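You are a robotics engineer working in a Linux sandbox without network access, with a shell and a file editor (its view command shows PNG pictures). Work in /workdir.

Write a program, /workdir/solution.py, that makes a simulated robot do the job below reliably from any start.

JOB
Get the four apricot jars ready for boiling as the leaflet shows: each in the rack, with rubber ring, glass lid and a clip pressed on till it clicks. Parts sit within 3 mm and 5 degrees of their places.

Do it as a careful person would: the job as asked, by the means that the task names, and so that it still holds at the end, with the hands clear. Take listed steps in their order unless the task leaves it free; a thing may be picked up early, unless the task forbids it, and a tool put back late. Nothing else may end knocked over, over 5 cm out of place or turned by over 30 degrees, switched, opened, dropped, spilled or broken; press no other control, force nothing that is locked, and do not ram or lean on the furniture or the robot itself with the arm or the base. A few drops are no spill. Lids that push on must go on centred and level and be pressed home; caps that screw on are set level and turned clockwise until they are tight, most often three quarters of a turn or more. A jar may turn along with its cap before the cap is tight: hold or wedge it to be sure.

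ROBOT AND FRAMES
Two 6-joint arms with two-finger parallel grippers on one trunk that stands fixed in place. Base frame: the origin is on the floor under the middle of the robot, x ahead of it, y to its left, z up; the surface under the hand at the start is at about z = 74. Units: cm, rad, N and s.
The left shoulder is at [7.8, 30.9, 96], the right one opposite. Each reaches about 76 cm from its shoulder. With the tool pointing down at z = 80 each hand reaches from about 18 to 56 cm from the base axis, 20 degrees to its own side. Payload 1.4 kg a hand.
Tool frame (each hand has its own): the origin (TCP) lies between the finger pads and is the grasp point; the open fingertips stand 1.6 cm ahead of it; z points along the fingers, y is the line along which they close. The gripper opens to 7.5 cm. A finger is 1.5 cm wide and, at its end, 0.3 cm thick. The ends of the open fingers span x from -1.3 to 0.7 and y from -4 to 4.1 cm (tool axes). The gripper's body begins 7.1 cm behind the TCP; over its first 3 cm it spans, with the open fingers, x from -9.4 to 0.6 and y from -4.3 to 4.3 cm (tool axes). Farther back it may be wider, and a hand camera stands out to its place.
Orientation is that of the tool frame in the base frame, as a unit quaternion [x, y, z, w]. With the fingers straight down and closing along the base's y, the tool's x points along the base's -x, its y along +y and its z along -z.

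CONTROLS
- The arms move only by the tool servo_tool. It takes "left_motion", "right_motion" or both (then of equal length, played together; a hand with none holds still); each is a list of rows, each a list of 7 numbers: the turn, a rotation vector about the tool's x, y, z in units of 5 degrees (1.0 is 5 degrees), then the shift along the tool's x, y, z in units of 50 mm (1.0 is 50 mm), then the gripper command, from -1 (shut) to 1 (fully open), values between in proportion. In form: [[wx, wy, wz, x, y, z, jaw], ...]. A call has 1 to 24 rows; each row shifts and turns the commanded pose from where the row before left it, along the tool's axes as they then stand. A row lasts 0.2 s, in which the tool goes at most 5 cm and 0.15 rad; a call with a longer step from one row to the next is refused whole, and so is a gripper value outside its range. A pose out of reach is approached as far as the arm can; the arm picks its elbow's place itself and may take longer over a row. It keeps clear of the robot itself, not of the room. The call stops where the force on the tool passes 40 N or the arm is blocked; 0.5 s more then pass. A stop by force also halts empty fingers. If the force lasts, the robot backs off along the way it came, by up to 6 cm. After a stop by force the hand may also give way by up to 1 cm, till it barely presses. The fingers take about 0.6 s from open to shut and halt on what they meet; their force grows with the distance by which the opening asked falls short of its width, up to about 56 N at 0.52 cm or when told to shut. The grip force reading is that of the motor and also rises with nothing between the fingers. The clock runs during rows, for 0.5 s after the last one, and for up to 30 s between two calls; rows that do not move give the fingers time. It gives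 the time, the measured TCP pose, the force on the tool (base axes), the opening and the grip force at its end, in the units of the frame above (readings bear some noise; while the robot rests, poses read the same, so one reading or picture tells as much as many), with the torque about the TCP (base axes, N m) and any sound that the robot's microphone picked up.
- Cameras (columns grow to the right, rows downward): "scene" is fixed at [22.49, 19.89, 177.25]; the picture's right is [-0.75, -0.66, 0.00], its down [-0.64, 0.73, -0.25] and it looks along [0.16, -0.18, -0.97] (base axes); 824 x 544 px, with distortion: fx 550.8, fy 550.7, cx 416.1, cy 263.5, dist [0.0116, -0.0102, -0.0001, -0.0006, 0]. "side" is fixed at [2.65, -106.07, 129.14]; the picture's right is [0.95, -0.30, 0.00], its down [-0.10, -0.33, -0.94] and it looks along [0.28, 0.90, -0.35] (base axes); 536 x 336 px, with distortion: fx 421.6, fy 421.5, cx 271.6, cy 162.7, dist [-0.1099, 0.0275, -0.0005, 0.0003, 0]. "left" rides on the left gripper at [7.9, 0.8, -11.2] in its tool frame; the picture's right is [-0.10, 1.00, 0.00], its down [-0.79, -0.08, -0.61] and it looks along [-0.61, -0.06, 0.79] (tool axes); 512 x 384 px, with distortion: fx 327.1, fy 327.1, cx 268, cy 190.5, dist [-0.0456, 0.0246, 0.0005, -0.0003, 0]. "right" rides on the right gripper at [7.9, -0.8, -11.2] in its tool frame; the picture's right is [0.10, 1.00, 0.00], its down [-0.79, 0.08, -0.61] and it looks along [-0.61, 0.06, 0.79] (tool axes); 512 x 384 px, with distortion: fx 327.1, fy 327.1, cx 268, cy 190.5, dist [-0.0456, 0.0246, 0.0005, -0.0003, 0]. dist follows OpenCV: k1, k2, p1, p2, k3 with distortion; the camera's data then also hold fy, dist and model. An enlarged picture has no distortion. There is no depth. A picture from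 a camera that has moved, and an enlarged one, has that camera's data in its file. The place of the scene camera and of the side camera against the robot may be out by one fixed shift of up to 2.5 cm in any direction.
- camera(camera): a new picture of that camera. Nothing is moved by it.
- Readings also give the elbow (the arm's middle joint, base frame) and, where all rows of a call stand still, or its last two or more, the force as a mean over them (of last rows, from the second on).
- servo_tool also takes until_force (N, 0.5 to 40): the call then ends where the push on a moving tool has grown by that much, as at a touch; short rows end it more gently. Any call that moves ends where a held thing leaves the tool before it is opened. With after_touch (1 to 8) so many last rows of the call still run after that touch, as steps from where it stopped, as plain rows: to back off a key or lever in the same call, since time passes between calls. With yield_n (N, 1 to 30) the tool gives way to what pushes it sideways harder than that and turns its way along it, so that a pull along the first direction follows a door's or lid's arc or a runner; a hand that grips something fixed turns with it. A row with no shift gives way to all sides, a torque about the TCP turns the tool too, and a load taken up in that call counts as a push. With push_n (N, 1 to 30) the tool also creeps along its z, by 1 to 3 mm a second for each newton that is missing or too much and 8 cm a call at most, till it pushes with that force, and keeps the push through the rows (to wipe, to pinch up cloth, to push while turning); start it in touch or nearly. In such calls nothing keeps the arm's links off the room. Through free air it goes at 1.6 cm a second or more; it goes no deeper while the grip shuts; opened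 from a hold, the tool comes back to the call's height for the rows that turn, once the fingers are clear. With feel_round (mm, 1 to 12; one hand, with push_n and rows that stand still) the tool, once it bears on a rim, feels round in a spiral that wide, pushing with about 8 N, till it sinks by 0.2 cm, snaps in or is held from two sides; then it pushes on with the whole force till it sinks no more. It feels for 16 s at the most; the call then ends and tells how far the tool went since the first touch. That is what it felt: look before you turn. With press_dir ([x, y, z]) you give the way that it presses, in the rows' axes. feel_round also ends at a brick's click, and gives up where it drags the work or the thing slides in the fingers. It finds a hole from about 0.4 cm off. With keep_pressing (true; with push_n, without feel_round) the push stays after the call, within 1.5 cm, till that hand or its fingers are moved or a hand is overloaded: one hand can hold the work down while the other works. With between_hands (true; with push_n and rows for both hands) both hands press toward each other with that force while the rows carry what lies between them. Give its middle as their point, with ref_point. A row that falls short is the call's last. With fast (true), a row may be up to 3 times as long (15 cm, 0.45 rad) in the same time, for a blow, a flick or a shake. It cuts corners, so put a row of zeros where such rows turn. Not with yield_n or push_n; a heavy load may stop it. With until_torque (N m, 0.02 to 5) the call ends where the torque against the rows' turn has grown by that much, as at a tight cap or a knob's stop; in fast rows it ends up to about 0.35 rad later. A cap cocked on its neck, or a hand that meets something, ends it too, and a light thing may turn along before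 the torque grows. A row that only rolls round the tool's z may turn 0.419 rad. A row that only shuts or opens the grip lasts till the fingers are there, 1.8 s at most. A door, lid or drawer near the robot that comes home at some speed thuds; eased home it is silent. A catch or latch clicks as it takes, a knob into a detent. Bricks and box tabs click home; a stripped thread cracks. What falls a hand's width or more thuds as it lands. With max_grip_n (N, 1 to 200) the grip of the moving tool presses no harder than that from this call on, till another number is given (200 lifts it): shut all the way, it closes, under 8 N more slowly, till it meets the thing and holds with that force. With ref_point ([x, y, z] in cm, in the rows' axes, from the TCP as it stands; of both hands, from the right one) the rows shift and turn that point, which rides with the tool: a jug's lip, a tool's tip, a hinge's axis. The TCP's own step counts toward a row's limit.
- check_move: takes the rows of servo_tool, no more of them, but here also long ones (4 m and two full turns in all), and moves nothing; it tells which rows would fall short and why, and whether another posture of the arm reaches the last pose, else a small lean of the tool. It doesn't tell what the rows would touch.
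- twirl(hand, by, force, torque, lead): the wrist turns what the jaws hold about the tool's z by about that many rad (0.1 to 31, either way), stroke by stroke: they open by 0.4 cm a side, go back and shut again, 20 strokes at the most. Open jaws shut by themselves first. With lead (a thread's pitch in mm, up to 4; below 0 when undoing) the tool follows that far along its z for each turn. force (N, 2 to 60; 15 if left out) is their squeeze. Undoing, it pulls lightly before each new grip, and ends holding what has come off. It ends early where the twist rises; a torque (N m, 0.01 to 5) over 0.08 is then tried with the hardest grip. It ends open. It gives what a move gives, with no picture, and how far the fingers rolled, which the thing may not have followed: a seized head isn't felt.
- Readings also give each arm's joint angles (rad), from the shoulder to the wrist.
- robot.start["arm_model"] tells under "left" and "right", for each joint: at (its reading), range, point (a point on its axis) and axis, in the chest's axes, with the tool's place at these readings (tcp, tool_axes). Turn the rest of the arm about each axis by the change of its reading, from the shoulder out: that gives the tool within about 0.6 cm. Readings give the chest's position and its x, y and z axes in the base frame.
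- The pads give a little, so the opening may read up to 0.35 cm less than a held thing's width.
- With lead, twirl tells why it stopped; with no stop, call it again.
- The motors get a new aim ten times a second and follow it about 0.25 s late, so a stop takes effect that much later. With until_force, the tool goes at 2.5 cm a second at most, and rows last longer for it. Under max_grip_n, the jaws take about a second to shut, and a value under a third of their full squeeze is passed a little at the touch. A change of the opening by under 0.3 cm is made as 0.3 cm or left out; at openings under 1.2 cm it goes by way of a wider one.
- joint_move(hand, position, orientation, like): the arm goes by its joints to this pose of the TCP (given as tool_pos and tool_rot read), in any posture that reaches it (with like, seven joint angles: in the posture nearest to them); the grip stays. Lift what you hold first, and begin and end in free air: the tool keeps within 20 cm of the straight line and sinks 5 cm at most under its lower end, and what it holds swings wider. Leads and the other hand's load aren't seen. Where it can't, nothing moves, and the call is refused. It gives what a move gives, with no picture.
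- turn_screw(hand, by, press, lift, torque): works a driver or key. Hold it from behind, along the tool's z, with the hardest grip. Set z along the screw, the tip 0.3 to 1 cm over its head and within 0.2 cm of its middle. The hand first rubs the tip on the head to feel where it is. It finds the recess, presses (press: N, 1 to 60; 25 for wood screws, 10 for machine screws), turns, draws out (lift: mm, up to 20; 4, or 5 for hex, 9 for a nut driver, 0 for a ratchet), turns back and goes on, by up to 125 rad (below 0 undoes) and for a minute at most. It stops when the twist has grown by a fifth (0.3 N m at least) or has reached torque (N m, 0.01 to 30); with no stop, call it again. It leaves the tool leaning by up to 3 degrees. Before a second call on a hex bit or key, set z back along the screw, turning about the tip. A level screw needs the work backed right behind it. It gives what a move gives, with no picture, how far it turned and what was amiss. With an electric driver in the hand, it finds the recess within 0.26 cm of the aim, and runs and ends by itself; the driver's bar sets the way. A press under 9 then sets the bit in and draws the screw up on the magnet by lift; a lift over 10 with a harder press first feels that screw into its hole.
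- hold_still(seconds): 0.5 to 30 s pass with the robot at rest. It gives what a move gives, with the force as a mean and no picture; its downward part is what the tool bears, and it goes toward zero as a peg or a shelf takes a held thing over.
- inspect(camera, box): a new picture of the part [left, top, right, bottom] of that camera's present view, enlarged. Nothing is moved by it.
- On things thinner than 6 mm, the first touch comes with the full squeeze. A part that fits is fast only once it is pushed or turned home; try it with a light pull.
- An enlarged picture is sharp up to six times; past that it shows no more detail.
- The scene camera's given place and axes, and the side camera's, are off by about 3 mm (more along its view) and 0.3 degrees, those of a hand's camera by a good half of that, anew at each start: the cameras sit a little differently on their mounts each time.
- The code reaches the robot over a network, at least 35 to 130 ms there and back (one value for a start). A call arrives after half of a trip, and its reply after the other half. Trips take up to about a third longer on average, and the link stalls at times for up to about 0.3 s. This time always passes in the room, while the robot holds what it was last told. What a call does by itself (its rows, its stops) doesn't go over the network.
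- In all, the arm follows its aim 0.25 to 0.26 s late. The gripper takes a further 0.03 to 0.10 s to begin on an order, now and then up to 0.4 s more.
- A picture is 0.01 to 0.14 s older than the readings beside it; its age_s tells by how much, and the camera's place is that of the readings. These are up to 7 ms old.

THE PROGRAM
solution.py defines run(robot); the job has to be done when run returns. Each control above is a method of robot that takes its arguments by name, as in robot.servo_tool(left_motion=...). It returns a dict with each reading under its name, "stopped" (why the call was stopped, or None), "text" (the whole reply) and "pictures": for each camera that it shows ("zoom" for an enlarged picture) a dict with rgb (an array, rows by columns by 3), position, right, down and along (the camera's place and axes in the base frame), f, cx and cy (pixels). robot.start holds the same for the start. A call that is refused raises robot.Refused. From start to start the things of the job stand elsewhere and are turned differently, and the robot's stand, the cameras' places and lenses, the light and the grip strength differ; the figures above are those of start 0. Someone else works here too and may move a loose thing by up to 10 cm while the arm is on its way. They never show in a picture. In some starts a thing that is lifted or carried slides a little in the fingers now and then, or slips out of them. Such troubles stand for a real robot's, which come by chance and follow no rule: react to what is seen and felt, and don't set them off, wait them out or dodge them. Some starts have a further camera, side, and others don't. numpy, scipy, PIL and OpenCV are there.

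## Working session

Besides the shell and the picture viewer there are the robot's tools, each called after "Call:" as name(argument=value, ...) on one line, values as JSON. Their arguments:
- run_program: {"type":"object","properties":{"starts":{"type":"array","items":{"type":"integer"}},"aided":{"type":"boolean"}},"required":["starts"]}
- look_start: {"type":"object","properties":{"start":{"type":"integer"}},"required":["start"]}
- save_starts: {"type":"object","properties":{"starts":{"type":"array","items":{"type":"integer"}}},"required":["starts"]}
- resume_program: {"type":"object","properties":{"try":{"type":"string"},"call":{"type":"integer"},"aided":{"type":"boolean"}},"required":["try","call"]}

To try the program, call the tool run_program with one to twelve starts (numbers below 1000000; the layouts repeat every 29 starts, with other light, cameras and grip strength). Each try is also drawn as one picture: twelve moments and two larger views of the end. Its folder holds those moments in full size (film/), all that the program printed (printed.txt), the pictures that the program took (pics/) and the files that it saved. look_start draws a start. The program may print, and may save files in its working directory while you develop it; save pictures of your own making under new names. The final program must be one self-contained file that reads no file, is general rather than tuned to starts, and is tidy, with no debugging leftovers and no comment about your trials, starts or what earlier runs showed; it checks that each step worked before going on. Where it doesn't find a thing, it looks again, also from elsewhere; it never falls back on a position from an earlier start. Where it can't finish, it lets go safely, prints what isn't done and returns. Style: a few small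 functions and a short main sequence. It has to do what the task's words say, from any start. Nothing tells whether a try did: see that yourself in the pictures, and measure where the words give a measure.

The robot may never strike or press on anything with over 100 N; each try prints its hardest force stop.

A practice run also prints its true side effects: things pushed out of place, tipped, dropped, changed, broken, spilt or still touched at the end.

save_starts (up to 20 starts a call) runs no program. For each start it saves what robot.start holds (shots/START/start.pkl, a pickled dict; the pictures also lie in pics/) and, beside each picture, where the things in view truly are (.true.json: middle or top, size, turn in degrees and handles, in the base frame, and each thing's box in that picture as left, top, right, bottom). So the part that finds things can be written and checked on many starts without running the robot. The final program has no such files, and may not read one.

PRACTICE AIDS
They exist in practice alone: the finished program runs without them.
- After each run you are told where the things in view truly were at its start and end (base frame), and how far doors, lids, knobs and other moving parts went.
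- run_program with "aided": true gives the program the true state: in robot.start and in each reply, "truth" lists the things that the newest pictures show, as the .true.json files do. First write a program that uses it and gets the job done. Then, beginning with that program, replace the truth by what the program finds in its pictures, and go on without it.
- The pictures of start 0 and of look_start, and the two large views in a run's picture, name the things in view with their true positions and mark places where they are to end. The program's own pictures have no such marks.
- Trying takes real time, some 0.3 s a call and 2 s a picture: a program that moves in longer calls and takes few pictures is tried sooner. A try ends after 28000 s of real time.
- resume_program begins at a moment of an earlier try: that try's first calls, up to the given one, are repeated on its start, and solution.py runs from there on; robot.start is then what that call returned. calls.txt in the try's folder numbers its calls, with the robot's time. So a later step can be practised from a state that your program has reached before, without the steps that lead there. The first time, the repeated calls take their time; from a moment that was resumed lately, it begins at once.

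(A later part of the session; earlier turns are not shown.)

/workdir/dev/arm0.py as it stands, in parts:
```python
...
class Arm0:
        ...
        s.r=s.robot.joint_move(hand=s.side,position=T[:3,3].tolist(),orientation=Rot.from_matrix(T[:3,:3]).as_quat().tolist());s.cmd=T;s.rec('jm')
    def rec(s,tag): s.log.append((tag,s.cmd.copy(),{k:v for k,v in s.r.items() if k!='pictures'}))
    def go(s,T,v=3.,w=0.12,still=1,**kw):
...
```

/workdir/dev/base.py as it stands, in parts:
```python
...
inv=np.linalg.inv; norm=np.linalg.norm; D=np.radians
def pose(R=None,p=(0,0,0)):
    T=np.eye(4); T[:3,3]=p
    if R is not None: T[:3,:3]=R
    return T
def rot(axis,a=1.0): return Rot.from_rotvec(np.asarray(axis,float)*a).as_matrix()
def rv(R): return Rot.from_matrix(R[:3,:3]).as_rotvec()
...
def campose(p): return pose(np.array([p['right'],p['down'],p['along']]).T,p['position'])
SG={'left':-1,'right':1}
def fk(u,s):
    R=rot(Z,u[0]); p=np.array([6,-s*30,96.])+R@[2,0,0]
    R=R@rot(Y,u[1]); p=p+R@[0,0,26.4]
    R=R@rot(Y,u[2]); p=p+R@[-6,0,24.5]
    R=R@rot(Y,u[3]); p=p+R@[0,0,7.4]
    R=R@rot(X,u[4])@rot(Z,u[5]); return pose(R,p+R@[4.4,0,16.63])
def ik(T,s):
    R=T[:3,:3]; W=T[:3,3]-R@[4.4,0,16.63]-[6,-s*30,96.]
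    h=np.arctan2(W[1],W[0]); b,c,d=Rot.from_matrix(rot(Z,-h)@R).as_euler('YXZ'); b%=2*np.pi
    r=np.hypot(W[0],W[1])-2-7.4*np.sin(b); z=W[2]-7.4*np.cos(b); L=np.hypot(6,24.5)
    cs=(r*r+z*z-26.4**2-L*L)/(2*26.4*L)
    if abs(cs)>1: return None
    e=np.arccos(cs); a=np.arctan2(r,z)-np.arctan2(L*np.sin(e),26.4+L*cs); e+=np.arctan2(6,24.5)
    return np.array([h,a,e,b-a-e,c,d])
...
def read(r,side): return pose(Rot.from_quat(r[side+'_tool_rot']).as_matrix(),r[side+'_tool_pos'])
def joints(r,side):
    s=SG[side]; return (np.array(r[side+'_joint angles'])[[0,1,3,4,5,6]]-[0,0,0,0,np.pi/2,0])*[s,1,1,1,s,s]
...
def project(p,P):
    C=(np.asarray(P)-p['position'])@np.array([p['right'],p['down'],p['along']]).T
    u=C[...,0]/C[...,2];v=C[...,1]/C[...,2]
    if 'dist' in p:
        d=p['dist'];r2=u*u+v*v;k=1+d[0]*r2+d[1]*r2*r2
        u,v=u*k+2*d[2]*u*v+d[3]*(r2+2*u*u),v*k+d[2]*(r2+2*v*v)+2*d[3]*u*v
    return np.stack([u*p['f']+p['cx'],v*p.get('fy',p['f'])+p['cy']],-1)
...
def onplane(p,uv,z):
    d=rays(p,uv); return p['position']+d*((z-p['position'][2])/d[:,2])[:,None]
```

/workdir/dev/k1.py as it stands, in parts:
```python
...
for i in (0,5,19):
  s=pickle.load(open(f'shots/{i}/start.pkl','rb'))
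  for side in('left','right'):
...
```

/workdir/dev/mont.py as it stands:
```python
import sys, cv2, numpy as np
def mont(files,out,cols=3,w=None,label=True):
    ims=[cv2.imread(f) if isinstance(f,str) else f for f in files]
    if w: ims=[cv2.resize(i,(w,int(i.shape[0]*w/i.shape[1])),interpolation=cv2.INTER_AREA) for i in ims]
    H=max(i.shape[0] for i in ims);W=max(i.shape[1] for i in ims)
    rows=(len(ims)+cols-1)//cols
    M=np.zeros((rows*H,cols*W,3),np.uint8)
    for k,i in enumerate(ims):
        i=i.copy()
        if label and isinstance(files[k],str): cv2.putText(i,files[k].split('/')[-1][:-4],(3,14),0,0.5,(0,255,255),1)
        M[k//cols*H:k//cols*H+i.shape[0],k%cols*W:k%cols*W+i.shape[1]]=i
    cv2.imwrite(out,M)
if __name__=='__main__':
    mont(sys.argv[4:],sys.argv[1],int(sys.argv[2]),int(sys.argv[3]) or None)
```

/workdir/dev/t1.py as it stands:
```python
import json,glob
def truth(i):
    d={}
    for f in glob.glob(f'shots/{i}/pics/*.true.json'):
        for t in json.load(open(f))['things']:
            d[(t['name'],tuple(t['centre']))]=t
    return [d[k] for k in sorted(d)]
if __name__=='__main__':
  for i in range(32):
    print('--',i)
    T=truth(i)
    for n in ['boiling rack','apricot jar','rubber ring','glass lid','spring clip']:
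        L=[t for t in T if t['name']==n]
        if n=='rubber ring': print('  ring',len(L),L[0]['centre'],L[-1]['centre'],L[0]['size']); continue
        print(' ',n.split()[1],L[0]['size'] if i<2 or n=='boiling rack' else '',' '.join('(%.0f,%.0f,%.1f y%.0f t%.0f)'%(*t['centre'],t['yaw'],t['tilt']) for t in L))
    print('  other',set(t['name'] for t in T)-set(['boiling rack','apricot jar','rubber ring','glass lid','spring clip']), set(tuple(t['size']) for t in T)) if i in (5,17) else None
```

View /workdir/tmp/a.png

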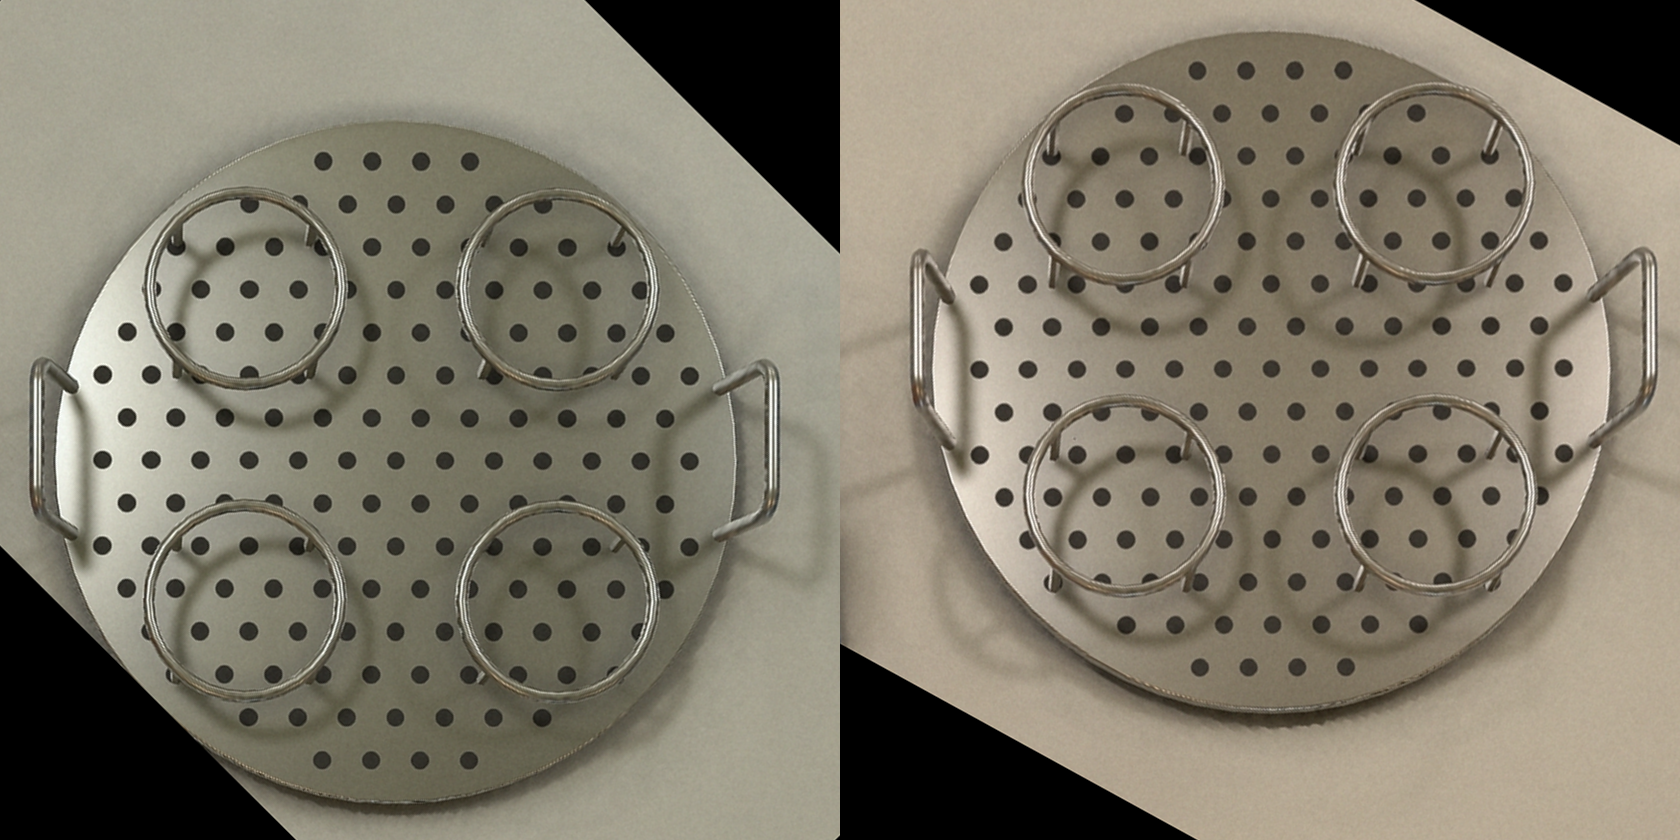

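```bash
cd /workdir; cat > dev/r2.py <<'E'
import sys; sys.path.insert(0,'dev')
from base import *; from mont import mont
from scipy.spatial import cKDTree
from scipy.optimize import least_squares
A,B=1.6,1.4
IJ=np.array([(i+0.5*(j%2),j) for i in range(-8,9) for j in range(-8,9)]); IJ=IJ[np.hypot(IJ[:,0]*1.6,IJ[:,1]*1.4)<10.3]
H=np.c_[IJ*[A,B],np.zeros(len(IJ))]
def dots(p,rad):
    g=cv2.cvtColor(p['rgb'],cv2.COLOR_RGB2GRAY).astype('f4'); k=int(3.2*rad)|1
    bg=cv2.morphologyEx(cv2.GaussianBlur(g,(0,0),0.7),cv2.MORPH_CLOSE,cv2.getStructuringElement(2,(k,k)))
    m=(g<0.68*bg).astype('u1'); out=[]
    for c in cv2.findContours(m,cv2.RETR_LIST,cv2.CHAIN_APPROX_NONE)[0]:
        M=cv2.moments(c)
        if not 0.15*rad*rad<M['m00']<8*rad*rad: continue
        a=4*np.pi*np.sqrt(max(M['mu20']*M['mu02']-M['mu11']**2,0))/M['m00']
        w=np.linalg.eigvalsh([[M['mu20'],M['mu11']],[M['mu11'],M['mu02']]])
        if M['m00']>0.97*a and w[0]>0.15*w[1]: out.append((M['m10']/M['m00'],M['m01']/M['m00']))
    return np.array(out)
def moved(p,T): return dict(p,position=T[:3,3],right=T[:3,0],down=T[:3,1],along=T[:3,2])
def locate(p,Tr):
    """camera pose in the rack frame"""
    C0=inv(Tr)@campose(p); q=moved(p,C0); uv=dots(p,0.3*p['f']/abs(C0[2,3])*0.9)
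    if len(uv)<10: return None
    P=onplane(q,uv,0)[:,:2]; k=norm(P,axis=1)<14; P=P[k];uv=uv[k]
    if len(uv)<10: return None
    tr=cKDTree(P); dd,ii=tr.query(P,7); seed=np.argmin(np.abs(dd[:,1:5]-1.6).sum(1))
    def snap(Q):
        j=np.round(Q[:,1]/B); i=np.round(Q[:,0]/A-0.5*(j%2))+0.5*(j%2); return np.c_[i*A,j*B]
    Q=P-P[seed]; d=norm(Q,axis=1); Hm=None
    for r in (2,3.6,5.5,8,12,25):
        G=snap(Q); k=(d<r)&(norm(G-Q,axis=1)<(0.45 if r<3 else 0.3))
        if k.sum()<4: return None
        if r<4: M=np.linalg.lstsq(np.c_[P[k],np.ones(k.sum())],G[k],rcond=None)[0]; Q=np.c_[P,np.ones(len(P))]@M
        else: Q=cv2.perspectiveTransform(P[None],cv2.findHomography(P[k],G[k])[0])[0]
    G=snap(Q);k=norm(G-Q,axis=1)<0.1;G=G[k];uv=uv[k]
    best=max(H[:,:2],key=lambda o:(norm(G+o,axis=1)<10.3).sum()-0.2*norm(o-P[seed])); G=G+best
    k=norm(G,axis=1)<10.3;G=np.c_[G[k],np.zeros(k.sum())];uv=uv[k]
    f=lambda x:(project(moved(p,C0@pose(rot(x[:3]),x[3:])),G)-uv).ravel()
    r=least_squares(f,np.zeros(6),loss='soft_l1',f_scale=0.3)
    return C0@pose(rot(r.x[:3]),r.x[3:]),len(G),np.sqrt(np.mean(r.fun**2)),G,uv
if __name__=='__main__':
  res={}
  for i in (0,11,16):
    d=pickle.load(open(f'runs/005_start{i}/data.pkl','rb')); t=d['truth'][0]
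    Tr=pose(rot(Z,D(t['yaw'])),t['centre'][:2]+[74.3])
    C,n,e,G,uv=locate(d['rack'],Tr); print('scene',n,e,(Tr@C)[:3,3]-d['rack']['position'],np.degrees(rv(Tr@C@inv(campose(d['rack'])))))
    P=onplane(moved(d['rack'],C),uv,0); print(np.polyfit(G[:,0],P[:,0],1),np.polyfit(G[:,1],P[:,1],1))
    res[i]=[]
    for k,(side,(tag,cmd,r),p,*_) in enumerate(d['shots']):
        o=locate(p,Tr)
        if o is None: continue
        T=read(r,side); Tt=Tr@o[0]@inv(campose(p))@T
        res[i].append((side,k,joints(r,side),T,Tt,o[1],o[2],o[0]))
        if i==0 : print(side[0],k,o[1],'%.2f'%o[2],np.round(joints(r,side),2),np.round(Tt[:3,3]-T[:3,3],2),np.round(np.degrees(rv(Tt@inv(T))),1),np.round(np.degrees(ik(Tt,SG[side])-joints(r,side)),1) if ik(Tt,SG[side]) is not None else '')
  pickle.dump(res,open('tmp/res5.pkl','wb'))
E
python3 dev/r2.py
```

```text
scene 116 0.1512043596981705 [ 1.11  -0.963 -2.078] [-0.087 -0.325  0.135]
[1.    0.003] [1.    0.005]
l 0 15 0.15 [-0.44  0.53  1.59  0.61  0.42  0.76] [ 0.25  0.2  -0.42] [-1.1 -0.6  0.9] [ 0.5 -0.4  2.1 -2.9  0.5 -0.7]
l 1 9 0.10 [-0.44  0.55  1.52  0.64  0.43  0.78] [ 0.08  0.17 -0.46] [-1.8 -0.8  0.8] [ 0.6 -1.   3.3 -4.1  1.  -0.8]
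l 2 13 0.12 [-0.42  0.55  1.52  0.67  0.44  0.8 ] [ 0.24  0.01 -0.4 ] [-1.  -0.4  0.5] [ 0.4 -0.   1.4 -2.3  0.7 -0.5]
l 3 89 0.15 [-0.41  0.47  1.68  0.96 -0.   -0.32] [-0.01  0.14 -0.71] [-1.2 -1.2  1. ] [ 0.5 -1.   3.1 -3.6  0.6 -0.4]
l 4 89 0.16 [-0.4   0.47  1.67  0.96 -0.   -0.32] [-0.03  0.18 -0.67] [-1.2 -1.2  1. ] [ 0.6 -1.2  3.3 -3.6  0.6 -0.4]
l 5 89 0.15 [-0.42  0.48  1.67  0.95 -0.01 -0.34] [ 0.03  0.37 -0.66] [-1.2 -1.2  1.3] [ 0.9 -1.2  3.3 -3.6  0.6 -0.4]
l 12 99 0.13 [-0.35  0.68  1.24  1.24  0.01 -0.16] [ 0.1   0.16 -0.69] [-1.2 -1.4  1. ] [ 0.6 -1.6  4.  -4.1  0.7 -0.3]
l 13 98 0.13 [-0.33  0.71  1.22  1.24  0.01 -0.16] [ 0.05  0.16 -0.66] [-1.1 -1.4  1.2] [ 0.6 -1.7  4.  -4.   0.5 -0.6]
l 14 89 0.12 [-0.34  0.77  1.12  1.26  0.01 -0.16] [ 0.19  0.4  -0.68] [-1.1 -1.4  1.4] [ 0.9 -1.6  4.2 -4.3  0.6 -0.5]
l 15 82 0.14 [-0.6   0.77  1.16  1.09 -0.01 -0.13] [ 0.03  0.22 -0.77] [-1.3 -0.8  1.1] [ 0.5 -1.6  4.5 -4.2  0.6 -0.6]
l 16 68 0.15 [-0.6   0.77  1.09  1.13 -0.01 -0.13] [ 0.16  0.33 -0.72] [-1.5 -0.8  1.2] [ 0.8 -1.7  4.6 -4.3  0.9 -0.5]
l 17 62 0.13 [-0.62  0.78  1.05  1.15 -0.01 -0.14] [ 0.13  0.34 -0.74] [-1.4 -0.9  1.1] [ 0.7 -2.1  5.4 -4.8  0.5 -0.6]
l 19 17 0.20 [-0.45  0.9   0.6   1.39 -0.01 -0.  ] [-0.09  0.17 -0.6 ] [-1.4 -1.3  0.9] [ 0.4 -5.2 10.9 -7.5  0.4 -0.8]
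l 20 21 0.12 [-0.43  0.89  0.64  1.37 -0.01  0.01] [ 0.19  0.21 -0.62] [-1.3 -0.6  0.7] [ 0.7 -2.6  6.3 -4.8  0.9 -0.2]
l 21 17 0.13 [-0.33  0.46  1.4   0.89  0.3   0.6 ] [ 0.25  0.17 -0.52] [-1.5 -0.6  0.5] [ 0.8 -0.6  2.4 -2.9  1.2 -0.3]
l 22 18 0.20 [-0.3   0.46  1.4   0.87  0.31  0.63] [ 0.14  0.19 -0.4 ] [-1.3 -0.9  0.7] [ 0.7 -0.9  2.7 -3.1  0.9 -0.6]
l 23 19 0.16 [-0.26  0.46  1.36  0.91  0.32  0.66] [ 0.04  0.17 -0.39] [-1.4 -1.2  0.8] [ 0.6 -1.6  3.7 -3.8  0.8 -0.7]
l 24 64 0.14 [-0.37  0.25  1.66  0.97 -0.14 -0.49] [-0.12  0.35 -0.56] [-1.4 -1.2  1. ] [ 0.9 -1.8  3.7 -3.4  0.7 -0.5]
l 25 71 0.16 [-0.37  0.2   1.67  1.   -0.14 -0.49] [-0.11  0.23 -0.52] [-1.4 -1.1  0.9] [ 0.7 -1.7  3.4 -3.3  0.7 -0.6]
l 26 65 0.14 [-0.37  0.19  1.7   1.   -0.14 -0.49] [-0.12  0.25 -0.55] [-1.4 -1.1  0.9] [ 0.8 -1.7  3.5 -3.3  0.8 -0.5]
l 30 77 0.13 [-0.52  0.86  0.91  1.28 -0.06 -0.57] [-0.12  0.23 -0.71] [-1.1 -1.1  0.9] [ 0.3 -2.8  6.5 -5.2  0.3 -0.5]
l 31 80 0.12 [-0.53  0.86  0.94  1.28 -0.06 -0.59] [ 0.05  0.46 -0.76] [-1.1 -1.   1.3] [ 0.8 -2.5  6.1 -4.9  0.5 -0.6]
l 32 83 0.14 [-0.53  0.85  0.95  1.28 -0.06 -0.59] [-0.09  0.24 -0.78] [-1.  -1.1  1. ] [ 0.4 -2.4  6.1 -5.   0.3 -0.7]
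r 37 95 0.13 [ 0.89  1.01  0.67  1.31 -0.02 -0.22] [ 0.55 -0.96 -0.71] [-5.1 -0.5  0.9] [  0.1   6.3 -10.2   7.5   3.5  -1.3]
r 38 48 0.17 [ 0.75  0.86  0.93  1.   -0.38 -0.74] [-0.02 -0.62 -1.4 ] [-5.3  0.3  0.5] [ 0.7  4.5 -6.   5.7  3.6 -1. ]
r 39 66 0.12 [ 0.77  0.91  0.6   1.34 -0.21 -0.61] [ 0.19 -0.94 -1.07] [-5.   0.2  0.6] [ 0.3  5.9 -9.2  7.3  3.3 -1.2]
r 40 12 0.32 [0.98 1.05 0.61 0.9  0.31 0.45] [ 0.52 -1.02 -1.27] [-4.9 -0.7 -0.3] [-0.1  4.9 -7.4  5.6  2.9 -1.6]
r 41 53 0.11 [ 0.67  0.93  0.89  0.83 -0.13 -0.25] [-1.2   0.42 -1.33] [-5.   0.9 -0.1] [ 2.2  3.3 -4.3  4.7  3.9  0.7]
r 43 31 0.19 [0.97 0.65 1.32 0.61 0.46 0.6 ] [ 0.77 -0.91 -1.2 ] [-5.1 -0.3 -0.2] [-0.4  3.4 -3.3  3.3  2.7 -1.8]
scene 115 0.12928899125905402 [-1.034  0.83  -1.5  ] [-0.187 -0.01  -0.232]
[ 1.    -0.002] [ 1.    -0.006]
scene 117 0.19911434208367393 [-0.663  0.581 -1.816] [-0.036  0.139 -0.125]
[1.    0.002] [ 1.    -0.009]
```

```bash
cd /workdir; cat > dev/r3.py <<'E'
import sys; sys.path.insert(0,'dev')
from base import *
from scipy.optimize import least_squares
res=pickle.load(open('tmp/res5.pkl','rb'))
def grav(u):
    a=u[1]+u[2]; b=a+u[3]
    return np.array([np.sin(u[1]),np.sin(a-0.24),np.sin(b)])
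for i,L in res.items():
  L=[l for l in L if l[0]=='left' and l[5]>20]
  for name,mask in(('joint',[1,0,0,0,0]),('joint+basepos',[1,1,0,0,0]),('+tool',[1,1,1,0,0]),('+grav',[1,1,1,1,0]),('+scale',[1,1,1,1,1])):
    def f(x,pr=True):
        out=[]
        for side,k,u,T,Tt,n,e,C in L:
            u=ik(T,-1); g=grav(u); du=x[:6].copy(); du[1]+=mask[3]*(x[15]*g[0]+x[16]*g[1]); du[2]+=mask[3]*x[17]*g[1]; du[3]+=mask[3]*x[18]*g[2]
            M=pose(p=x[6:9]*mask[1])@fk(u+du,-1)@pose(rot(x[9:12]*mask[2]),x[12:15]*mask[2])
            pt=Tt[:3,3]+mask[4]*x[19]*(rot(Z,D(-90))@C[:3,3])
            out.append(np.r_[pt-M[:3,3],rv(Tt@inv(M))*20])
        return np.r_[np.ravel(out),x*0.03] if pr else np.array(out)
    r=least_squares(f,np.zeros(20)); o=f(r.x,False)
    print(i,len(L),name,'rms',o.std(0)[:3],np.degrees(o.std(0)[3:]/20),'|',np.round(np.degrees(r.x[:6]),1),np.round(r.x[6:9],2),np.round(np.degrees(r.x[9:12]),1),np.round(r.x[12:15],2),np.round(np.degrees(r.x[15:19]),1),np.round(r.x[19],4))
E
python3 dev/r3.py
```

```text
0 16 joint rms [0.204 0.11  0.164] [0.131 0.154 0.143] | [ 0.6 -1.3  3.6 -3.6  0.6 -0.5] [0. 0. 0.] [0. 0. 0.] [0. 0. 0.] [0. 0. 0. 0.] 0.0
0 16 joint+basepos rms [0.107 0.112 0.065] [0.14  0.152 0.143] | [ 0.7 -0.   0.3 -1.8  0.6 -0.5] [-0.66  0.3  -0.55] [0. 0. 0.] [0. 0. 0.] [0. 0. 0. 0.] 0.0
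0 16 +tool rms [0.05  0.105 0.048] [0.141 0.136 0.136] | [ 0.3  0.4  0.2 -1.3  0.7  4.5] [-0.39  0.11 -0.72] [ 0.  -0.8 -5.4] [-0.02  0.04 -0.41] [0. 0. 0. 0.] 0.0
0 16 +grav rms [0.05  0.097 0.048] [0.096 0.111 0.137] | [ 0.1 -0.4  0.5 -1.2  0.9  4.4] [-0.04  0.15 -0.37] [-0.2 -0.7 -5.5] [0.13 0.04 0.3 ] [ 0.7 -0.4  0.1  1.4] 0.0
0 16 +scale rms [0.05  0.09  0.057] [0.09  0.099 0.137] | [ 0.1  0.2  0.8 -1.7  0.8  4.9] [-0.23  0.13 -0.14] [-0.2 -0.6 -5.9] [0.11 0.04 0.15] [ 0.7 -0.9  0.1  1.4] 0.0064
11 21 joint rms [0.882 0.233 0.068] [0.227 0.115 0.234] | [-0.3 -0.3  2.1 -1.3 -0.8  0.6] [0. 0. 0.] [0. 0. 0.] [0. 0. 0.] [0. 0. 0. 0.] 0.0
11 21 joint+basepos rms [0.804 0.232 0.065] [0.228 0.16  0.238] | [ 0.7 -0.7 -1.8  2.6 -0.6  1.6] [-0.46 -0.74 -2.03] [0. 0. 0.] [0. 0. 0.] [0. 0. 0. 0.] 0.0
11 21 +tool rms [0.767 0.211 0.089] [0.157 0.113 0.232] | [-0.2  1.  -2.5  1.4 -0.9  6.2] [-0.65 -0.35 -1.74] [ 0.1  0.3 -5.6] [ 0.28  0.05 -0.67] [0. 0. 0. 0.] 0.0
11 21 +grav rms [0.731 0.234 0.079] [0.19  0.267 0.232] | [ -0.6  48.9 -61.5  -2.8  -0.9   3.9] [-1.97  0.72  1.63] [-0.   0.4 -3.7] [ 0.27  0.03 -1.04] [ -3.1 -40.8  58.5  -0.8] 0.0
11 21 +scale rms [0.715 0.255 0.081] [0.232 0.266 0.231] | [ -0.8  35.9 -53.2  -1.5  -1.    4.4] [-1.69  0.64 -0.33] [ 0.   0.4 -4.4] [-0.08  0.04 -1.52] [ -2.9 -27.9  48.9  -1. ] -0.0357
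16 27 joint rms [0.156 0.222 0.199] [0.154 0.232 0.157] | [ 1.5  3.1 -2.7  3.6  1.  -1. ] [0. 0. 0.] [0. 0. 0.] [0. 0. 0.] [0. 0. 0. 0.] 0.0
16 27 joint+basepos rms [0.08  0.112 0.081] [0.163 0.142 0.154] | [ 0.7 -0.4  1.2  3.2  1.1 -1.8] [ 1.61  0.06 -0.53] [0. 0. 0.] [0. 0. 0.] [0. 0. 0. 0.] 0.0
16 27 +tool rms [0.06  0.108 0.083] [0.12  0.132 0.157] | [ 0.7 -0.4  0.9  3.3  1.  -2. ] [ 1.56  0.06 -0.91] [0.1 0.2 0.2] [ 0.02 -0.01 -0.24] [0. 0. 0. 0.] 0.0
16 27 +grav rms [0.043 0.104 0.068] [0.127 0.08  0.155] | [ 0.8 -6.6  4.9  4.6  1.1 -1.3] [ 1.63  0.01 -1.41] [-0.1  0.2 -0.5] [ 0.05 -0.   -0.07] [ 0.5  5.7 -5.1  1.2] 0.0
16 27 +scale rms [0.042 0.104 0.067] [0.123 0.067 0.155] | [ 0.8 -5.7  5.2  4.6  1.1 -1. ] [ 1.51  0.04 -1.24] [-0.   0.2 -0.7] [ 0.09 -0.   -0.14] [ 0.4  5.1 -5.7  1. ] 0.0067
```

```bash
cd /workdir; cat > dev/f1.py <<'E'
import sys; sys.path.insert(0,'dev')
from base import *
for i in (0,11,16):
  d=pickle.load(open(f'runs/005_start{i}/data.pkl','rb'))
  for side in ('left','right'):
    L=d['log'][side]; s=SG[side]; prev=None; rows=[]
    for k,(tag,cmd,r) in enumerate(L):
        uc=ik(cmd,s); u=ik(read(r,side),s)
        if tag=='go': rows.append([uc-prev,uc-u,uc-u,u-pu])
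        if tag=='hold': rows[-1][2]=uc-u
        prev=uc; pu=u
    rows=np.array(rows)*1000
    if i==0 and side=='left':
        for r in rows[:24]: print(' '.join('%5.0f:%3.0f>%3.0f |'%(r[0,j],r[1,j],r[2,j]) for j in range(6)))
    print(i,side,' '.join('[%.0f±%.0f %.0f±%.0f]'%(rows[rows[:,3,j]>10,2,j].mean(),rows[rows[:,3,j]>10,2,j].std(),rows[rows[:,3,j]<-10,2,j].mean(),rows[rows[:,3,j]<-10,2,j].std()) for j in range(6)))
E
python3 dev/f1.py
```

```text
-1164: -3> -2 |   169: 25> 26 |   294:-19>-20 |  -575: -7> -6 |   404: 16> 17 |   662: 15> 11 |
   15:  8>  9 |    25: 26> 26 |   -63:-16>-17 |    45: 12> 10 |     6: 17> 18 |    15: 12> 13 |
   23:  7>  6 |   -18:  7>  7 |    -4:-17>-16 |    32: 17> 16 |     9: 18> 16 |    23: 15> 14 |
    6:  9>  8 |  -110:-23>-23 |   179:  9>  9 |   279:  7>  5 |  -469:-12>-13 | -1145:-14>-11 |
   11:  5>  5 |    34: 10>  9 |   -30:-21>-20 |    -4:  4>  3 |     1:-12>-12 |    11:  0> -0 |
  -29: -6> -6 |    22: 20> 19 |     5:-13>-12 |   -26:-18>-19 |    -1:-12>-12 |   -29:-13>-11 |
   45:  4>  4 |  -291:-21>-21 |   274: 15> 14 |  -672:-24>-21 |   171: 16> 11 |   519: 14>  6 |
   22: -1> -1 |    29:  6>  6 |   -52:-28>-27 |    26:  4>  3 |    15: 12> 12 |    17:  3>  4 |
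   -2: -3> -3 |    29: 22> 21 |    -1:-23>-20 |   -29:-18>-20 |    -2:  9>  8 |    -2:  3>  3 |
  -90: -4> -4 |    77: 24> 22 |   -52:-29>-26 |    52: 17> 13 |  -151:-18>-15 |  -162:-19>-16 |
    4: -1> -1 |    36: 21> 20 |   -58:-24>-23 |    22: 20> 18 |     2:-11>-11 |     3:-12>-12 |
    1: -1> -1 |   -12:  9>  9 |    33: 10>  9 |   -21: -3> -3 |     0:-11>-11 |     0:-12>-13 |
   97:  6>  6 |   333: 23> 24 |  -584:-19>-19 |   935: 13>  8 |   -14: -8> -7 |  -200:-17>-16 |
   21:  5>  5 |    27: 25> 25 |   -22:-28>-27 |    -6:  5>  4 |    -1: -6> -6 |    21:  4>  4 |
  -16: -6> -6 |    59: 18> 19 |   -86: -9>-11 |    27:  7>  6 |     0: -8> -7 |   -16:-11>-10 |
 -254:  1>  1 |   -37:-12>-12 |    51:  4>  4 |  -195:-19>-16 |   -24:-16>-15 |    48: 12> 10 |
   -8: -4> -4 |    33: 19> 17 |  -100:-26>-23 |    67: 17> 10 |    -1:-14>-16 |    -8:  3>  3 |
  -20: -5> -4 |    14: 27> 26 |   -38:-23>-23 |    24: 13> 12 |    -3:-14>-13 |   -20:-13>-12 |
  173:  7>  7 |   133: 36> 36 |  -497:-27>-34 |   255: 21> 21 |    23:  8>  8 |   150: 15> 13 |
   11: 11> 11 |   -40: -2> -1 |    75: 13> 12 |   -35:-15>-14 |     3: 11> 11 |    10: 15> 15 |
   13:  8>  8 |   -27:-22>-22 |    58: 23> 24 |   -31:-20>-21 |     3: 13> 13 |    13: 13> 12 |
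   99:  7>  7 |  -442:-31>-30 |   760: 19> 15 |  -476:-18>-12 |   311: 22> 19 |   587: 17> 13 |
   33:  4>  4 |    31: -2> -3 |    -0: 17> 18 |   -21:-15>-16 |    13: 20> 18 |    32: 12> 12 |
   32:  4>  5 |    23: 20> 19 |   -78:-20>-17 |    66: 17> 12 |    13: 20> 19 |    31: 11> 11 |
0 left [4±3 -4±3] [22±7 -25±4] [8±11 -22±8] [12±4 -13±7] [14±6 -9±9] [10±4 -13±2]
0 right [4±2 -5±6] [29±14 -16±17] [1±14 -44±21] [26±7 -3±14] [19±5 -13±5] [9±10 -14±3]
11 left [2±3 -5±3] [24±1 -28±12] [16±7 -16±8] [11±6 -17±14] [15±3 -14±2] [16±2 -14±2]
11 right [2±2 -2±2] [21±3 -18±19] [-2±14 -16±6] [14±4 -3±14] [10±9 -12±2] [9±12 -15±2]
16 left [7±4 -3±4] [21±4 -16±16] [6±15 -21±6] [13±4 -14±5] [16±1 -5±8] [14±3 -13±4]
16 right [5±2 -0±4] [26±15 -1±18] [-6±21 -35±29] [29±7 -2±14] [15±3 -14±4] [7±7 -12±4]
```

```bash
cd /workdir; cat > dev/r4.py <<'E'
import sys; sys.path.insert(0,'dev')
from r2 import *
from t1 import truth
out=[]
for i in range(32):
    s=pickle.load(open(f'shots/{i}/start.pkl','rb')); p=s['pictures']['scene']; T=truth(i); t=[t for t in T if t['name']=='boiling rack'][0]
    Tr=pose(rot(Z,D(t['yaw'])),t['centre'][:2]+[74.5])
    q=dict(p,rgb=cv2.resize(p['rgb'],None,fx=3,fy=3,interpolation=cv2.INTER_CUBIC),f=p['f']*3,fy=p['fy']*3,cx=p['cx']*3+1,cy=p['cy']*3+1)
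    o=locate(q,Tr)
    if o is None or o[1]<70: continue
    G,uv=o[3:]
    # fixed rotation: scale from the plane
    P=onplane(q,uv,74.5); sc=np.sqrt(np.linalg.det(np.linalg.lstsq(np.c_[G[:,:2],np.ones(len(G))],P[:,:2],rcond=None)[0][:2]))
    # true boxes give the true camera
    things=json=__import__('json').load(open(f'shots/{i}/pics/000_scene.true.json'))['things']
    rgb=p['rgb'].astype('f4'); red=((rgb[...,0]>2.2*rgb[...,1])&(rgb[...,0]>2.2*rgb[...,2])&(rgb[...,0]>80)&(rgb[...,2]>0.45*rgb[...,1])).astype('u1')
    R=[]
    for th in things:
        if th['name']=='rubber ring':
            b=th['box']; m=red[max(0,b[1]-1):b[3]+2,b[0]-1:b[2]+2]; ys,xs=np.nonzero(m)
            if len(xs)>100 and abs((b[2]-b[0])-(b[3]-b[1]))<3:
                e=cv2.fitEllipse(np.c_[xs,ys].astype('f4')); R.append((th['centre'],onplane(p,[e[0][0]+b[0]-1,e[0][1]+max(0,b[1]-1)],76)[0]))
    sr=norm(R[0][1]-R[-1][1])/norm(np.subtract(R[0][0],R[-1][0])) if len(R)==4 else np.nan
    out.append((sc,sr)); print(i,o[1],'%.4f %.4f'%(sc,sr),np.round(P.mean(0)-app(Tr,G).mean(0),1))
print(np.nanmean(out,0),np.nanmedian(np.array(out)[:,0]/np.array(out)[:,1]))
E
python3 dev/r4.py
```

```text
0 121 1.0168 1.0136 [-1.3  0.9  0. ]
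1 125 1.0091 1.0028 [0.  0.5 0. ]
2 121 1.0152 nan [-0.1  0.9  0. ]
3 122 1.0180 nan [1.1 0.2 0. ]
5 127 1.0196 nan [0.7 1.4 0. ]
7 111 1.0207 nan [-0.3 -0.5  0. ]
8 79 1.0175 1.0100 [-0.4  0.7  0. ]
9 122 1.0140 nan [-0.3 -0.2  0. ]
10 125 1.0210 nan [2.3 0.5 0. ]
11 122 1.0125 1.0089 [ 1.6 -0.5  0. ]
12 123 1.0169 nan [0.9 0.7 0. ]
13 119 1.0178 nan [1.2 0.7 0. ]
15 122 1.0208 1.0133 [-0.8  1.5  0. ]
17 119 1.0234 1.0194 [ 2.1 -1.   0. ]
19 84 1.0196 1.0158 [1.4 1.6 0. ]
21 123 1.0145 1.0103 [-0.1  1.2  0. ]
22 114 1.0230 nan [ 0.9 -1.5  0. ]
25 123 1.0111 1.0040 [-0.9 -0.4  0. ]
26 121 1.0139 1.0052 [0.9 0.8 0. ]
27 114 1.0226 nan [-0.6 -1.   0. ]
28 118 1.0222 1.0147 [ 1.8 -1.5  0. ]
29 118 1.0109 1.0066 [-0.2  0.6  0. ]
30 115 1.0133 1.0082 [-0.9 -0.2  0. ]
31 128 1.0171 1.0118 [-1.4  0.2  0. ]
[1.017 1.01 ] 1.0051146937459277
```

```bash
mkdir -p /workdir/src; cd /workdir; cat > src/p1_geom.py <<'E'
import itertools

import cv2
import numpy as np
from numpy.linalg import inv, norm
from scipy.optimize import least_squares
from scipy.spatial import cKDTree
from scipy.spatial.transform import Rotation

X, Y, Z = np.eye(3)
DEG = np.pi / 180
TABLE = 74.0
MAT = TABLE + 0.8
PLATE = TABLE + 1.0


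class Trouble(Exception):
    """A step did not work out; the caller looks again and retries."""


# ---------------------------------------------------------------- geometry

def pose(R=np.eye(3), p=(0, 0, 0)):
    T = np.eye(4)
    T[:3, :3], T[:3, 3] = R, p
    return T


def shift(p):
    return pose(p=p)


def rot(vector):
    return cv2.Rodrigues(np.array(vector, float))[0]


def turn(vector):
    return pose(rot(vector))


def rotvec(T):
    return Rotation.from_matrix(T[:3, :3]).as_rotvec()


def apply(T, points):
    return np.asarray(points) @ T[:3, :3].T + T[:3, 3]


def unit(v):
    return v / (norm(v, axis=-1, keepdims=True) + 1e-12)


def wrap(angle, period=2 * np.pi):
    return (angle + period / 2) % period - period / 2


def heading(v):
    return np.arctan2(v[1], v[0])


def between(A, B, t):
    R = A[:3, :3] @ rot(t * rotvec(A[:3, :3].T @ B[:3, :3]))
    return pose(R, (1 - t) * A[:3, 3] + t * B[:3, 3])


def aim(yaw, lean, p=(0, 0, 0)):
    """Tool pose with the fingers down, leant forward (camera lower) towards the heading yaw."""
    return pose(rot(Z * yaw) @ rot(Y * (np.pi - lean)), p)


# ---------------------------------------------------------------- pictures

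class View:
    """A picture together with the pose of its camera."""

    def __init__(self, picture, T=None):
        self.picture, self.rgb = picture, picture["rgb"]
        self.f = picture["f"]
        self.K = np.array([[self.f, 0, picture["cx"]], [0, picture.get("fy", self.f), picture["cy"]], [0, 0, 1]])
        self.dist = np.array(picture.get("dist", np.zeros(5)), float)
        self.given = pose(np.array([picture[k] for k in ("right", "down", "along")]).T, picture["position"])
        self.T = self.given if T is None else T

    def project(self, points):
        c = (np.asarray(points) - self.T[:3, 3]) @ self.T[:3, :3]
        depth = np.maximum(c[..., 2], 0.5)
        u, v = c[..., 0] / depth, c[..., 1] / depth
        if self.dist.any():
            k1, k2, p1, p2 = self.dist[:4]
            r2 = np.minimum(u * u + v * v, 2.0)
            k = 1 + r2 * (k1 + k2 * r2)
            u, v = u * k + 2 * p1 * u * v + p2 * (r2 + 2 * u * u), v * k + p1 * (r2 + 2 * v * v) + 2 * p2 * u * v
        return np.stack([u * self.K[0, 0] + self.K[0, 2], v * self.K[1, 1] + self.K[1, 2]], -1)

    def rays(self, pixels):
        flat = cv2.undistortPoints(np.reshape(pixels, (-1, 1, 2)).astype(float), self.K, self.dist)[:, 0]
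        return np.c_[flat, np.ones(len(flat))] @ self.T[:3, :3].T

    def at_height(self, pixels, z):
        d = self.rays(pixels)
        return self.T[:3, 3] + d * ((z - self.T[2, 3]) / d[:, 2])[:, None]

    def inside(self, pixels, border=0):
        h, w = self.rgb.shape[:2]
        return ((pixels >= border) & (pixels <= np.array([w, h]) - 1 - border)).all(-1)

    def scale(self, point):
        """Pixels per cm at a point."""
        return self.f / max((point - self.T[:3, 3]) @ self.T[:3, 2], 1.0)

    def box(self, points):
        h, w = self.rgb.shape[:2]
        pixels = self.project(points)
        low = np.clip(pixels.min(0), 0, [w - 24, h - 24])
        high = np.clip(pixels.max(0), low + 24, [w, h])
        return [int(v) for v in (*low, *high)]

    def plan(self, frame, half, density):
        """The picture redrawn on the xy plane of a frame: column along x, row along y."""
        x, y = [(np.arange(int(2 * h * density)) / density - h) for h in np.broadcast_to(half, 2)]
        grid = np.stack(np.broadcast_arrays(x[None], y[:, None], 0.0), -1)
        pixels = self.project(apply(frame, grid)).astype(np.float32)
        return cv2.remap(self.rgb, pixels[..., 0], pixels[..., 1], cv2.INTER_LINEAR)
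E
cat > src/p2_rack.py <<'E'


# ---------------------------------------------------------------- the rack's holes

PITCH = np.array([1.6, 1.4])
PATTERN_RADIUS = 10.3
HOLES = np.array([(i + j % 2 / 2, j) for i in range(-8, 9) for j in range(-8, 9)]) * PITCH
HOLES = HOLES[norm(HOLES, axis=1) < PATTERN_RADIUS]
HOLDERS = np.array([(x, y, 0.0) for x in (-5.0, 5.0) for y in (-5.0, 5.0)])


def dark_dots(view, frame, half, density=20, roundness=0.95):
    """Centres (frame's xy) of the dark spots that are as large as the rack's holes."""
    grey = cv2.GaussianBlur(cv2.cvtColor(view.plan(frame, half, density), cv2.COLOR_RGB2GRAY), (0, 0), 0.04 * density)
    size = int(1.0 * density) | 1
    ground = cv2.morphologyEx(grey, cv2.MORPH_CLOSE, cv2.getStructuringElement(cv2.MORPH_ELLIPSE, (size, size)))
    dots = []
    for outline in cv2.findContours(np.uint8(grey < 0.7 * ground), cv2.RETR_LIST, cv2.CHAIN_APPROX_NONE)[0]:
        m = cv2.moments(outline)
        if 0.1 < m["m00"] / density ** 2 < 0.6:
            small, large = np.linalg.eigvalsh([[m["mu20"], m["mu11"]], [m["mu11"], m["mu02"]]])
            if small > 0.45 * large and m["m00"] ** 2 > roundness * 4 * np.pi * np.sqrt(small * large):
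                dots.append((m["m10"] / m["m00"], m["m01"] / m["m00"]))
    return np.reshape(dots, (-1, 2)) / density - half


def nearest_knot(points):
    row = np.round(points[:, 1] / PITCH[1])
    column = np.round(points[:, 0] / PITCH[0] - row % 2 / 2) + row % 2 / 2
    return np.c_[column, row] * PITCH


def grow_lattice(dots, seed):
    """Knots of the hole pattern, counted from the seed, for the dots that belong to it."""
    flat = dots - dots[seed]
    distance = norm(flat, axis=1)
    for reach in (2.0, 3.6, 5.5, 8, 12, 25):
        knots = nearest_knot(flat)
        good = (distance < reach) & (norm(knots - flat, axis=1) < (0.4 if reach < 3 else 0.25))
        if good.sum() < 3:
            break
        terms = np.c_[dots, np.ones(len(dots))]
        if good.sum() >= 20:
            terms = np.c_[terms, dots ** 2, dots.prod(1)]
        flat = terms @ np.linalg.lstsq(terms[good], knots[good], rcond=None)[0]
    knots = nearest_knot(flat)
    return knots, (norm(knots - flat, axis=1) < 0.12) & good


def match_holes(view, rack, trust):
    """Holes (rack frame) and their pixels. The less the trust in the view's pose, the more the pattern's rim counts."""
    dots = dark_dots(view, rack, 14.0)
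    if len(dots) < 8:
        return None
    gaps = cKDTree(dots).query(dots, 5)[0][:, 1:]
    seeds = np.argsort(np.abs(gaps - 1.6).sum(1))[:4]
    knots, good, seed = max(((*grow_lattice(dots, s), s) for s in seeds), key=lambda grown: grown[1].sum())
    if good.sum() < 8:
        return None
    knots, dots = knots[good], dots[good]
    offset = np.median(dots - knots, axis=0)
    knots = knots + max(HOLES, key=lambda o: (norm(knots + o, axis=1) < PATTERN_RADIUS).sum() - trust * norm(o - offset))
    keep = norm(knots, axis=1) < PATTERN_RADIUS
    lifted = np.zeros((keep.sum(), 1))
    return np.c_[knots[keep], lifted], view.project(apply(rack, np.c_[dots[keep], lifted]))


def camera_from_holes(view, rack, holes, pixels):
    """The camera pose that explains the pixels, and the weight (6 x 6) of a turn and shift in its own axes."""
    points = apply(rack, holes)

    def errors(x):
        return (View(view.picture, view.T @ pose(rot(x[:3]), x[3:])).project(points) - pixels).ravel()

    fit = least_squares(errors, np.zeros(6), loss="soft_l1", f_scale=0.3)
    return view.T @ pose(rot(fit.x[:3]), fit.x[3:]), fit.jac.T @ fit.jac / max(0.25, fit.fun.std()) ** 2


def rough_rack(view):
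    """Middle of the densest patch of holes in a whole picture."""
    frame, half = shift((45, 10, PLATE)), np.array([36.0, 50.0])
    dots = dark_dots(view, frame, half, density=12, roundness=0.9)
    if len(dots) < 30:
        return None
    tree = cKDTree(dots)
    dots = dots[(np.abs(tree.query(dots, 4)[0][:, 1:] - 1.6) < 0.25).all(1)]
    if len(dots) < 15:
        return None
    crowd = max(cKDTree(dots).query_ball_point(dots, 11), key=len)
    return apply(frame, np.r_[(dots[crowd].min(0) + dots[crowd].max(0)) / 2, 0])


def fit_rack(view, middle):
    """Rack pose (x from handle to handle) as seen from a camera of known attitude; its height is left free."""
    dots = dark_dots(view, shift(middle), 14.0)
    if len(dots) < 20:
        return None
    pairs = cKDTree(dots).query_pairs(1.9, output_type="ndarray")
    steps = dots[pairs[:, 0]] - dots[pairs[:, 1]]
    yaw = np.angle(np.exp(6j * heading(steps.T)).sum()) / 6
    fits = []
    for start in yaw + np.arange(3) * 60 * DEG:
        match = match_holes(view, pose(rot(Z * start), middle), trust=0.05)
        if match is not None and len(match[0]) >= 20:
            fit = least_squares(lambda x: (view.project(apply(pose(rot(Z * x[3]), x[:3]), match[0])) - match[1]).ravel(),
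                                np.r_[middle, start], loss="soft_l1", f_scale=0.5)
            fits.append((fit.cost / len(match[0]), pose(rot(Z * fit.x[3]), fit.x[:3])))
    return min(fits, key=lambda f: f[0])[1] if fits else None
E
cat > dev/lib.py <<'E'
import glob,pickle,time,sys,os
for f in sorted(glob.glob('/workdir/src/p*.py')): exec(compile(open(f).read(),f,'exec'))
np.set_printoptions(precision=2,suppress=True,linewidth=170)
sys.path.insert(0,'/workdir/dev')
from mont import mont
from t1 import truth
def load(f): return pickle.load(open(f,'rb'))
E
cat > dev/r5.py <<'E'
from lib import *
for i in (0,11,16):
    d=load(f'runs/005_start{i}/data.pkl'); s=load(f'shots/{i}/start.pkl'); t=time.time()
    m=rough_rack(View(s['pictures']['scene'])); print(m,time.time()-t)
    if m is None: m=np.r_[d['truth'][0]['centre'][:2],75]
    R=fit_rack(View(d['rack']),m); print(R[:3,3],heading(R[:3,0])/DEG,d['truth'][0],time.time()-t)
    print([ (lambda o:0 if o is None else len(o[0]))(match_holes(View(x[2]),R,1)) for x in d['shots']],time.time()-t)
for i in range(32):
    s=load(f'shots/{i}/start.pkl');m=rough_rack(View(s['pictures']['scene'])); t=[t for t in truth(i) if t['name']=='boiling rack'][0]
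    print(i,None if m is None else (m-t['centre'])[:2],end='; ')
E
python3 dev/r5.py
```

```text
[43.74 10.65 75.  ] 0.24004745483398438
[43.4  10.76 76.19] 85.86957024480837 {'name': 'boiling rack', 'centre': [45.1, 9.7, 76.4], 'size': [23.9, 22.4, 4.9], 'yaw': -94.0, 'tilt': 0, 'foot_top_z': [74.0, 78.9]} 0.3519935607910156
[15, 8, 13, 104, 104, 104, 0, 0, 0, 0, 0, 0, 102, 101, 92, 83, 69, 64, 9, 17, 23, 21, 21, 21, 81, 81, 85, 0, 0, 0, 80, 84, 87, 0, 0, 0, 11, 104, 58, 82, 12, 64, 84, 42] 1.3396620750427246
[52.58  8.91 75.  ] 0.13899803161621094
[52.29  9.14 75.72] 84.19644905405538 {'name': 'boiling rack', 'centre': [51.2, 9.5, 76.4], 'size': [23.9, 22.4, 4.9], 'yaw': -96.0, 'tilt': 0, 'foot_top_z': [74.0, 78.9]} 0.2495589256286621
[17, 12, 17, 97, 101, 98, 10, 0, 0, 9, 0, 0, 68, 68, 69, 35, 34, 23, 37, 40, 36, 52, 40, 66, 114, 107, 113, 29, 29, 29, 0, 19, 15, 21, 28, 21, 22, 23, 18, 45, 48, 38, 45, 69] 1.3114805221557617
[45.76 15.66 75.  ] 0.17014837265014648
[44.1  13.4  76.25] 94.11533436138095 {'name': 'boiling rack', 'centre': [43.1, 13.8, 76.4], 'size': [23.9, 22.4, 4.9], 'yaw': -86.0, 'tilt': 0, 'foot_top_z': [74.0, 78.9]} 0.3009629249572754
[32, 23, 27, 99, 99, 98, 16, 12, 15, 24, 16, 16, 103, 108, 101, 109, 106, 109, 105, 102, 102, 17, 17, 9, 114, 113, 112, 52, 49, 46, 107, 110, 109, 91, 90, 87, 0, 24, 54, 59, 29, 70, 73, 0] 1.363152265548706
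0 [-1.36  0.95]; 1 [-0.05  0.67]; 2 [-0.23  0.93]; 3 [1.68 0.38]; 4 [2.47 2.82]; 5 [0.16 1.46]; 6 None; 7 [-0.53 -0.5 ]; 8 [1.52 2.3 ]; 9 [-0.51 -0.08]; 10 [1.31 0.73]; 11 [ 1.38 -0.59]; 12 [0.82 0.92]; 13 [0.99 0.75]; 14 [-0.8   2.79]; 15 [-0.87  1.5 ]; 16 [2.66 1.86]; 17 [ 2.69 -0.94]; 18 [0.33 3.22]; 19 [3.47 1.54]; 20 [2.96 3.7 ]; 21 [0.49 1.21]; 22 [ 0.65 -1.48]; 23 [-1.08 -5.62]; 24 [3.64 7.48]; 25 [-1.2  -0.49]; 26 [0.71 0.95]; 27 [-0.74 -1.14]; 28 [ 1.65 -1.43]; 29 [-0.4   0.71]; 30 [-1.11 -0.15]; 31 [-1.37  0.15]; 
```

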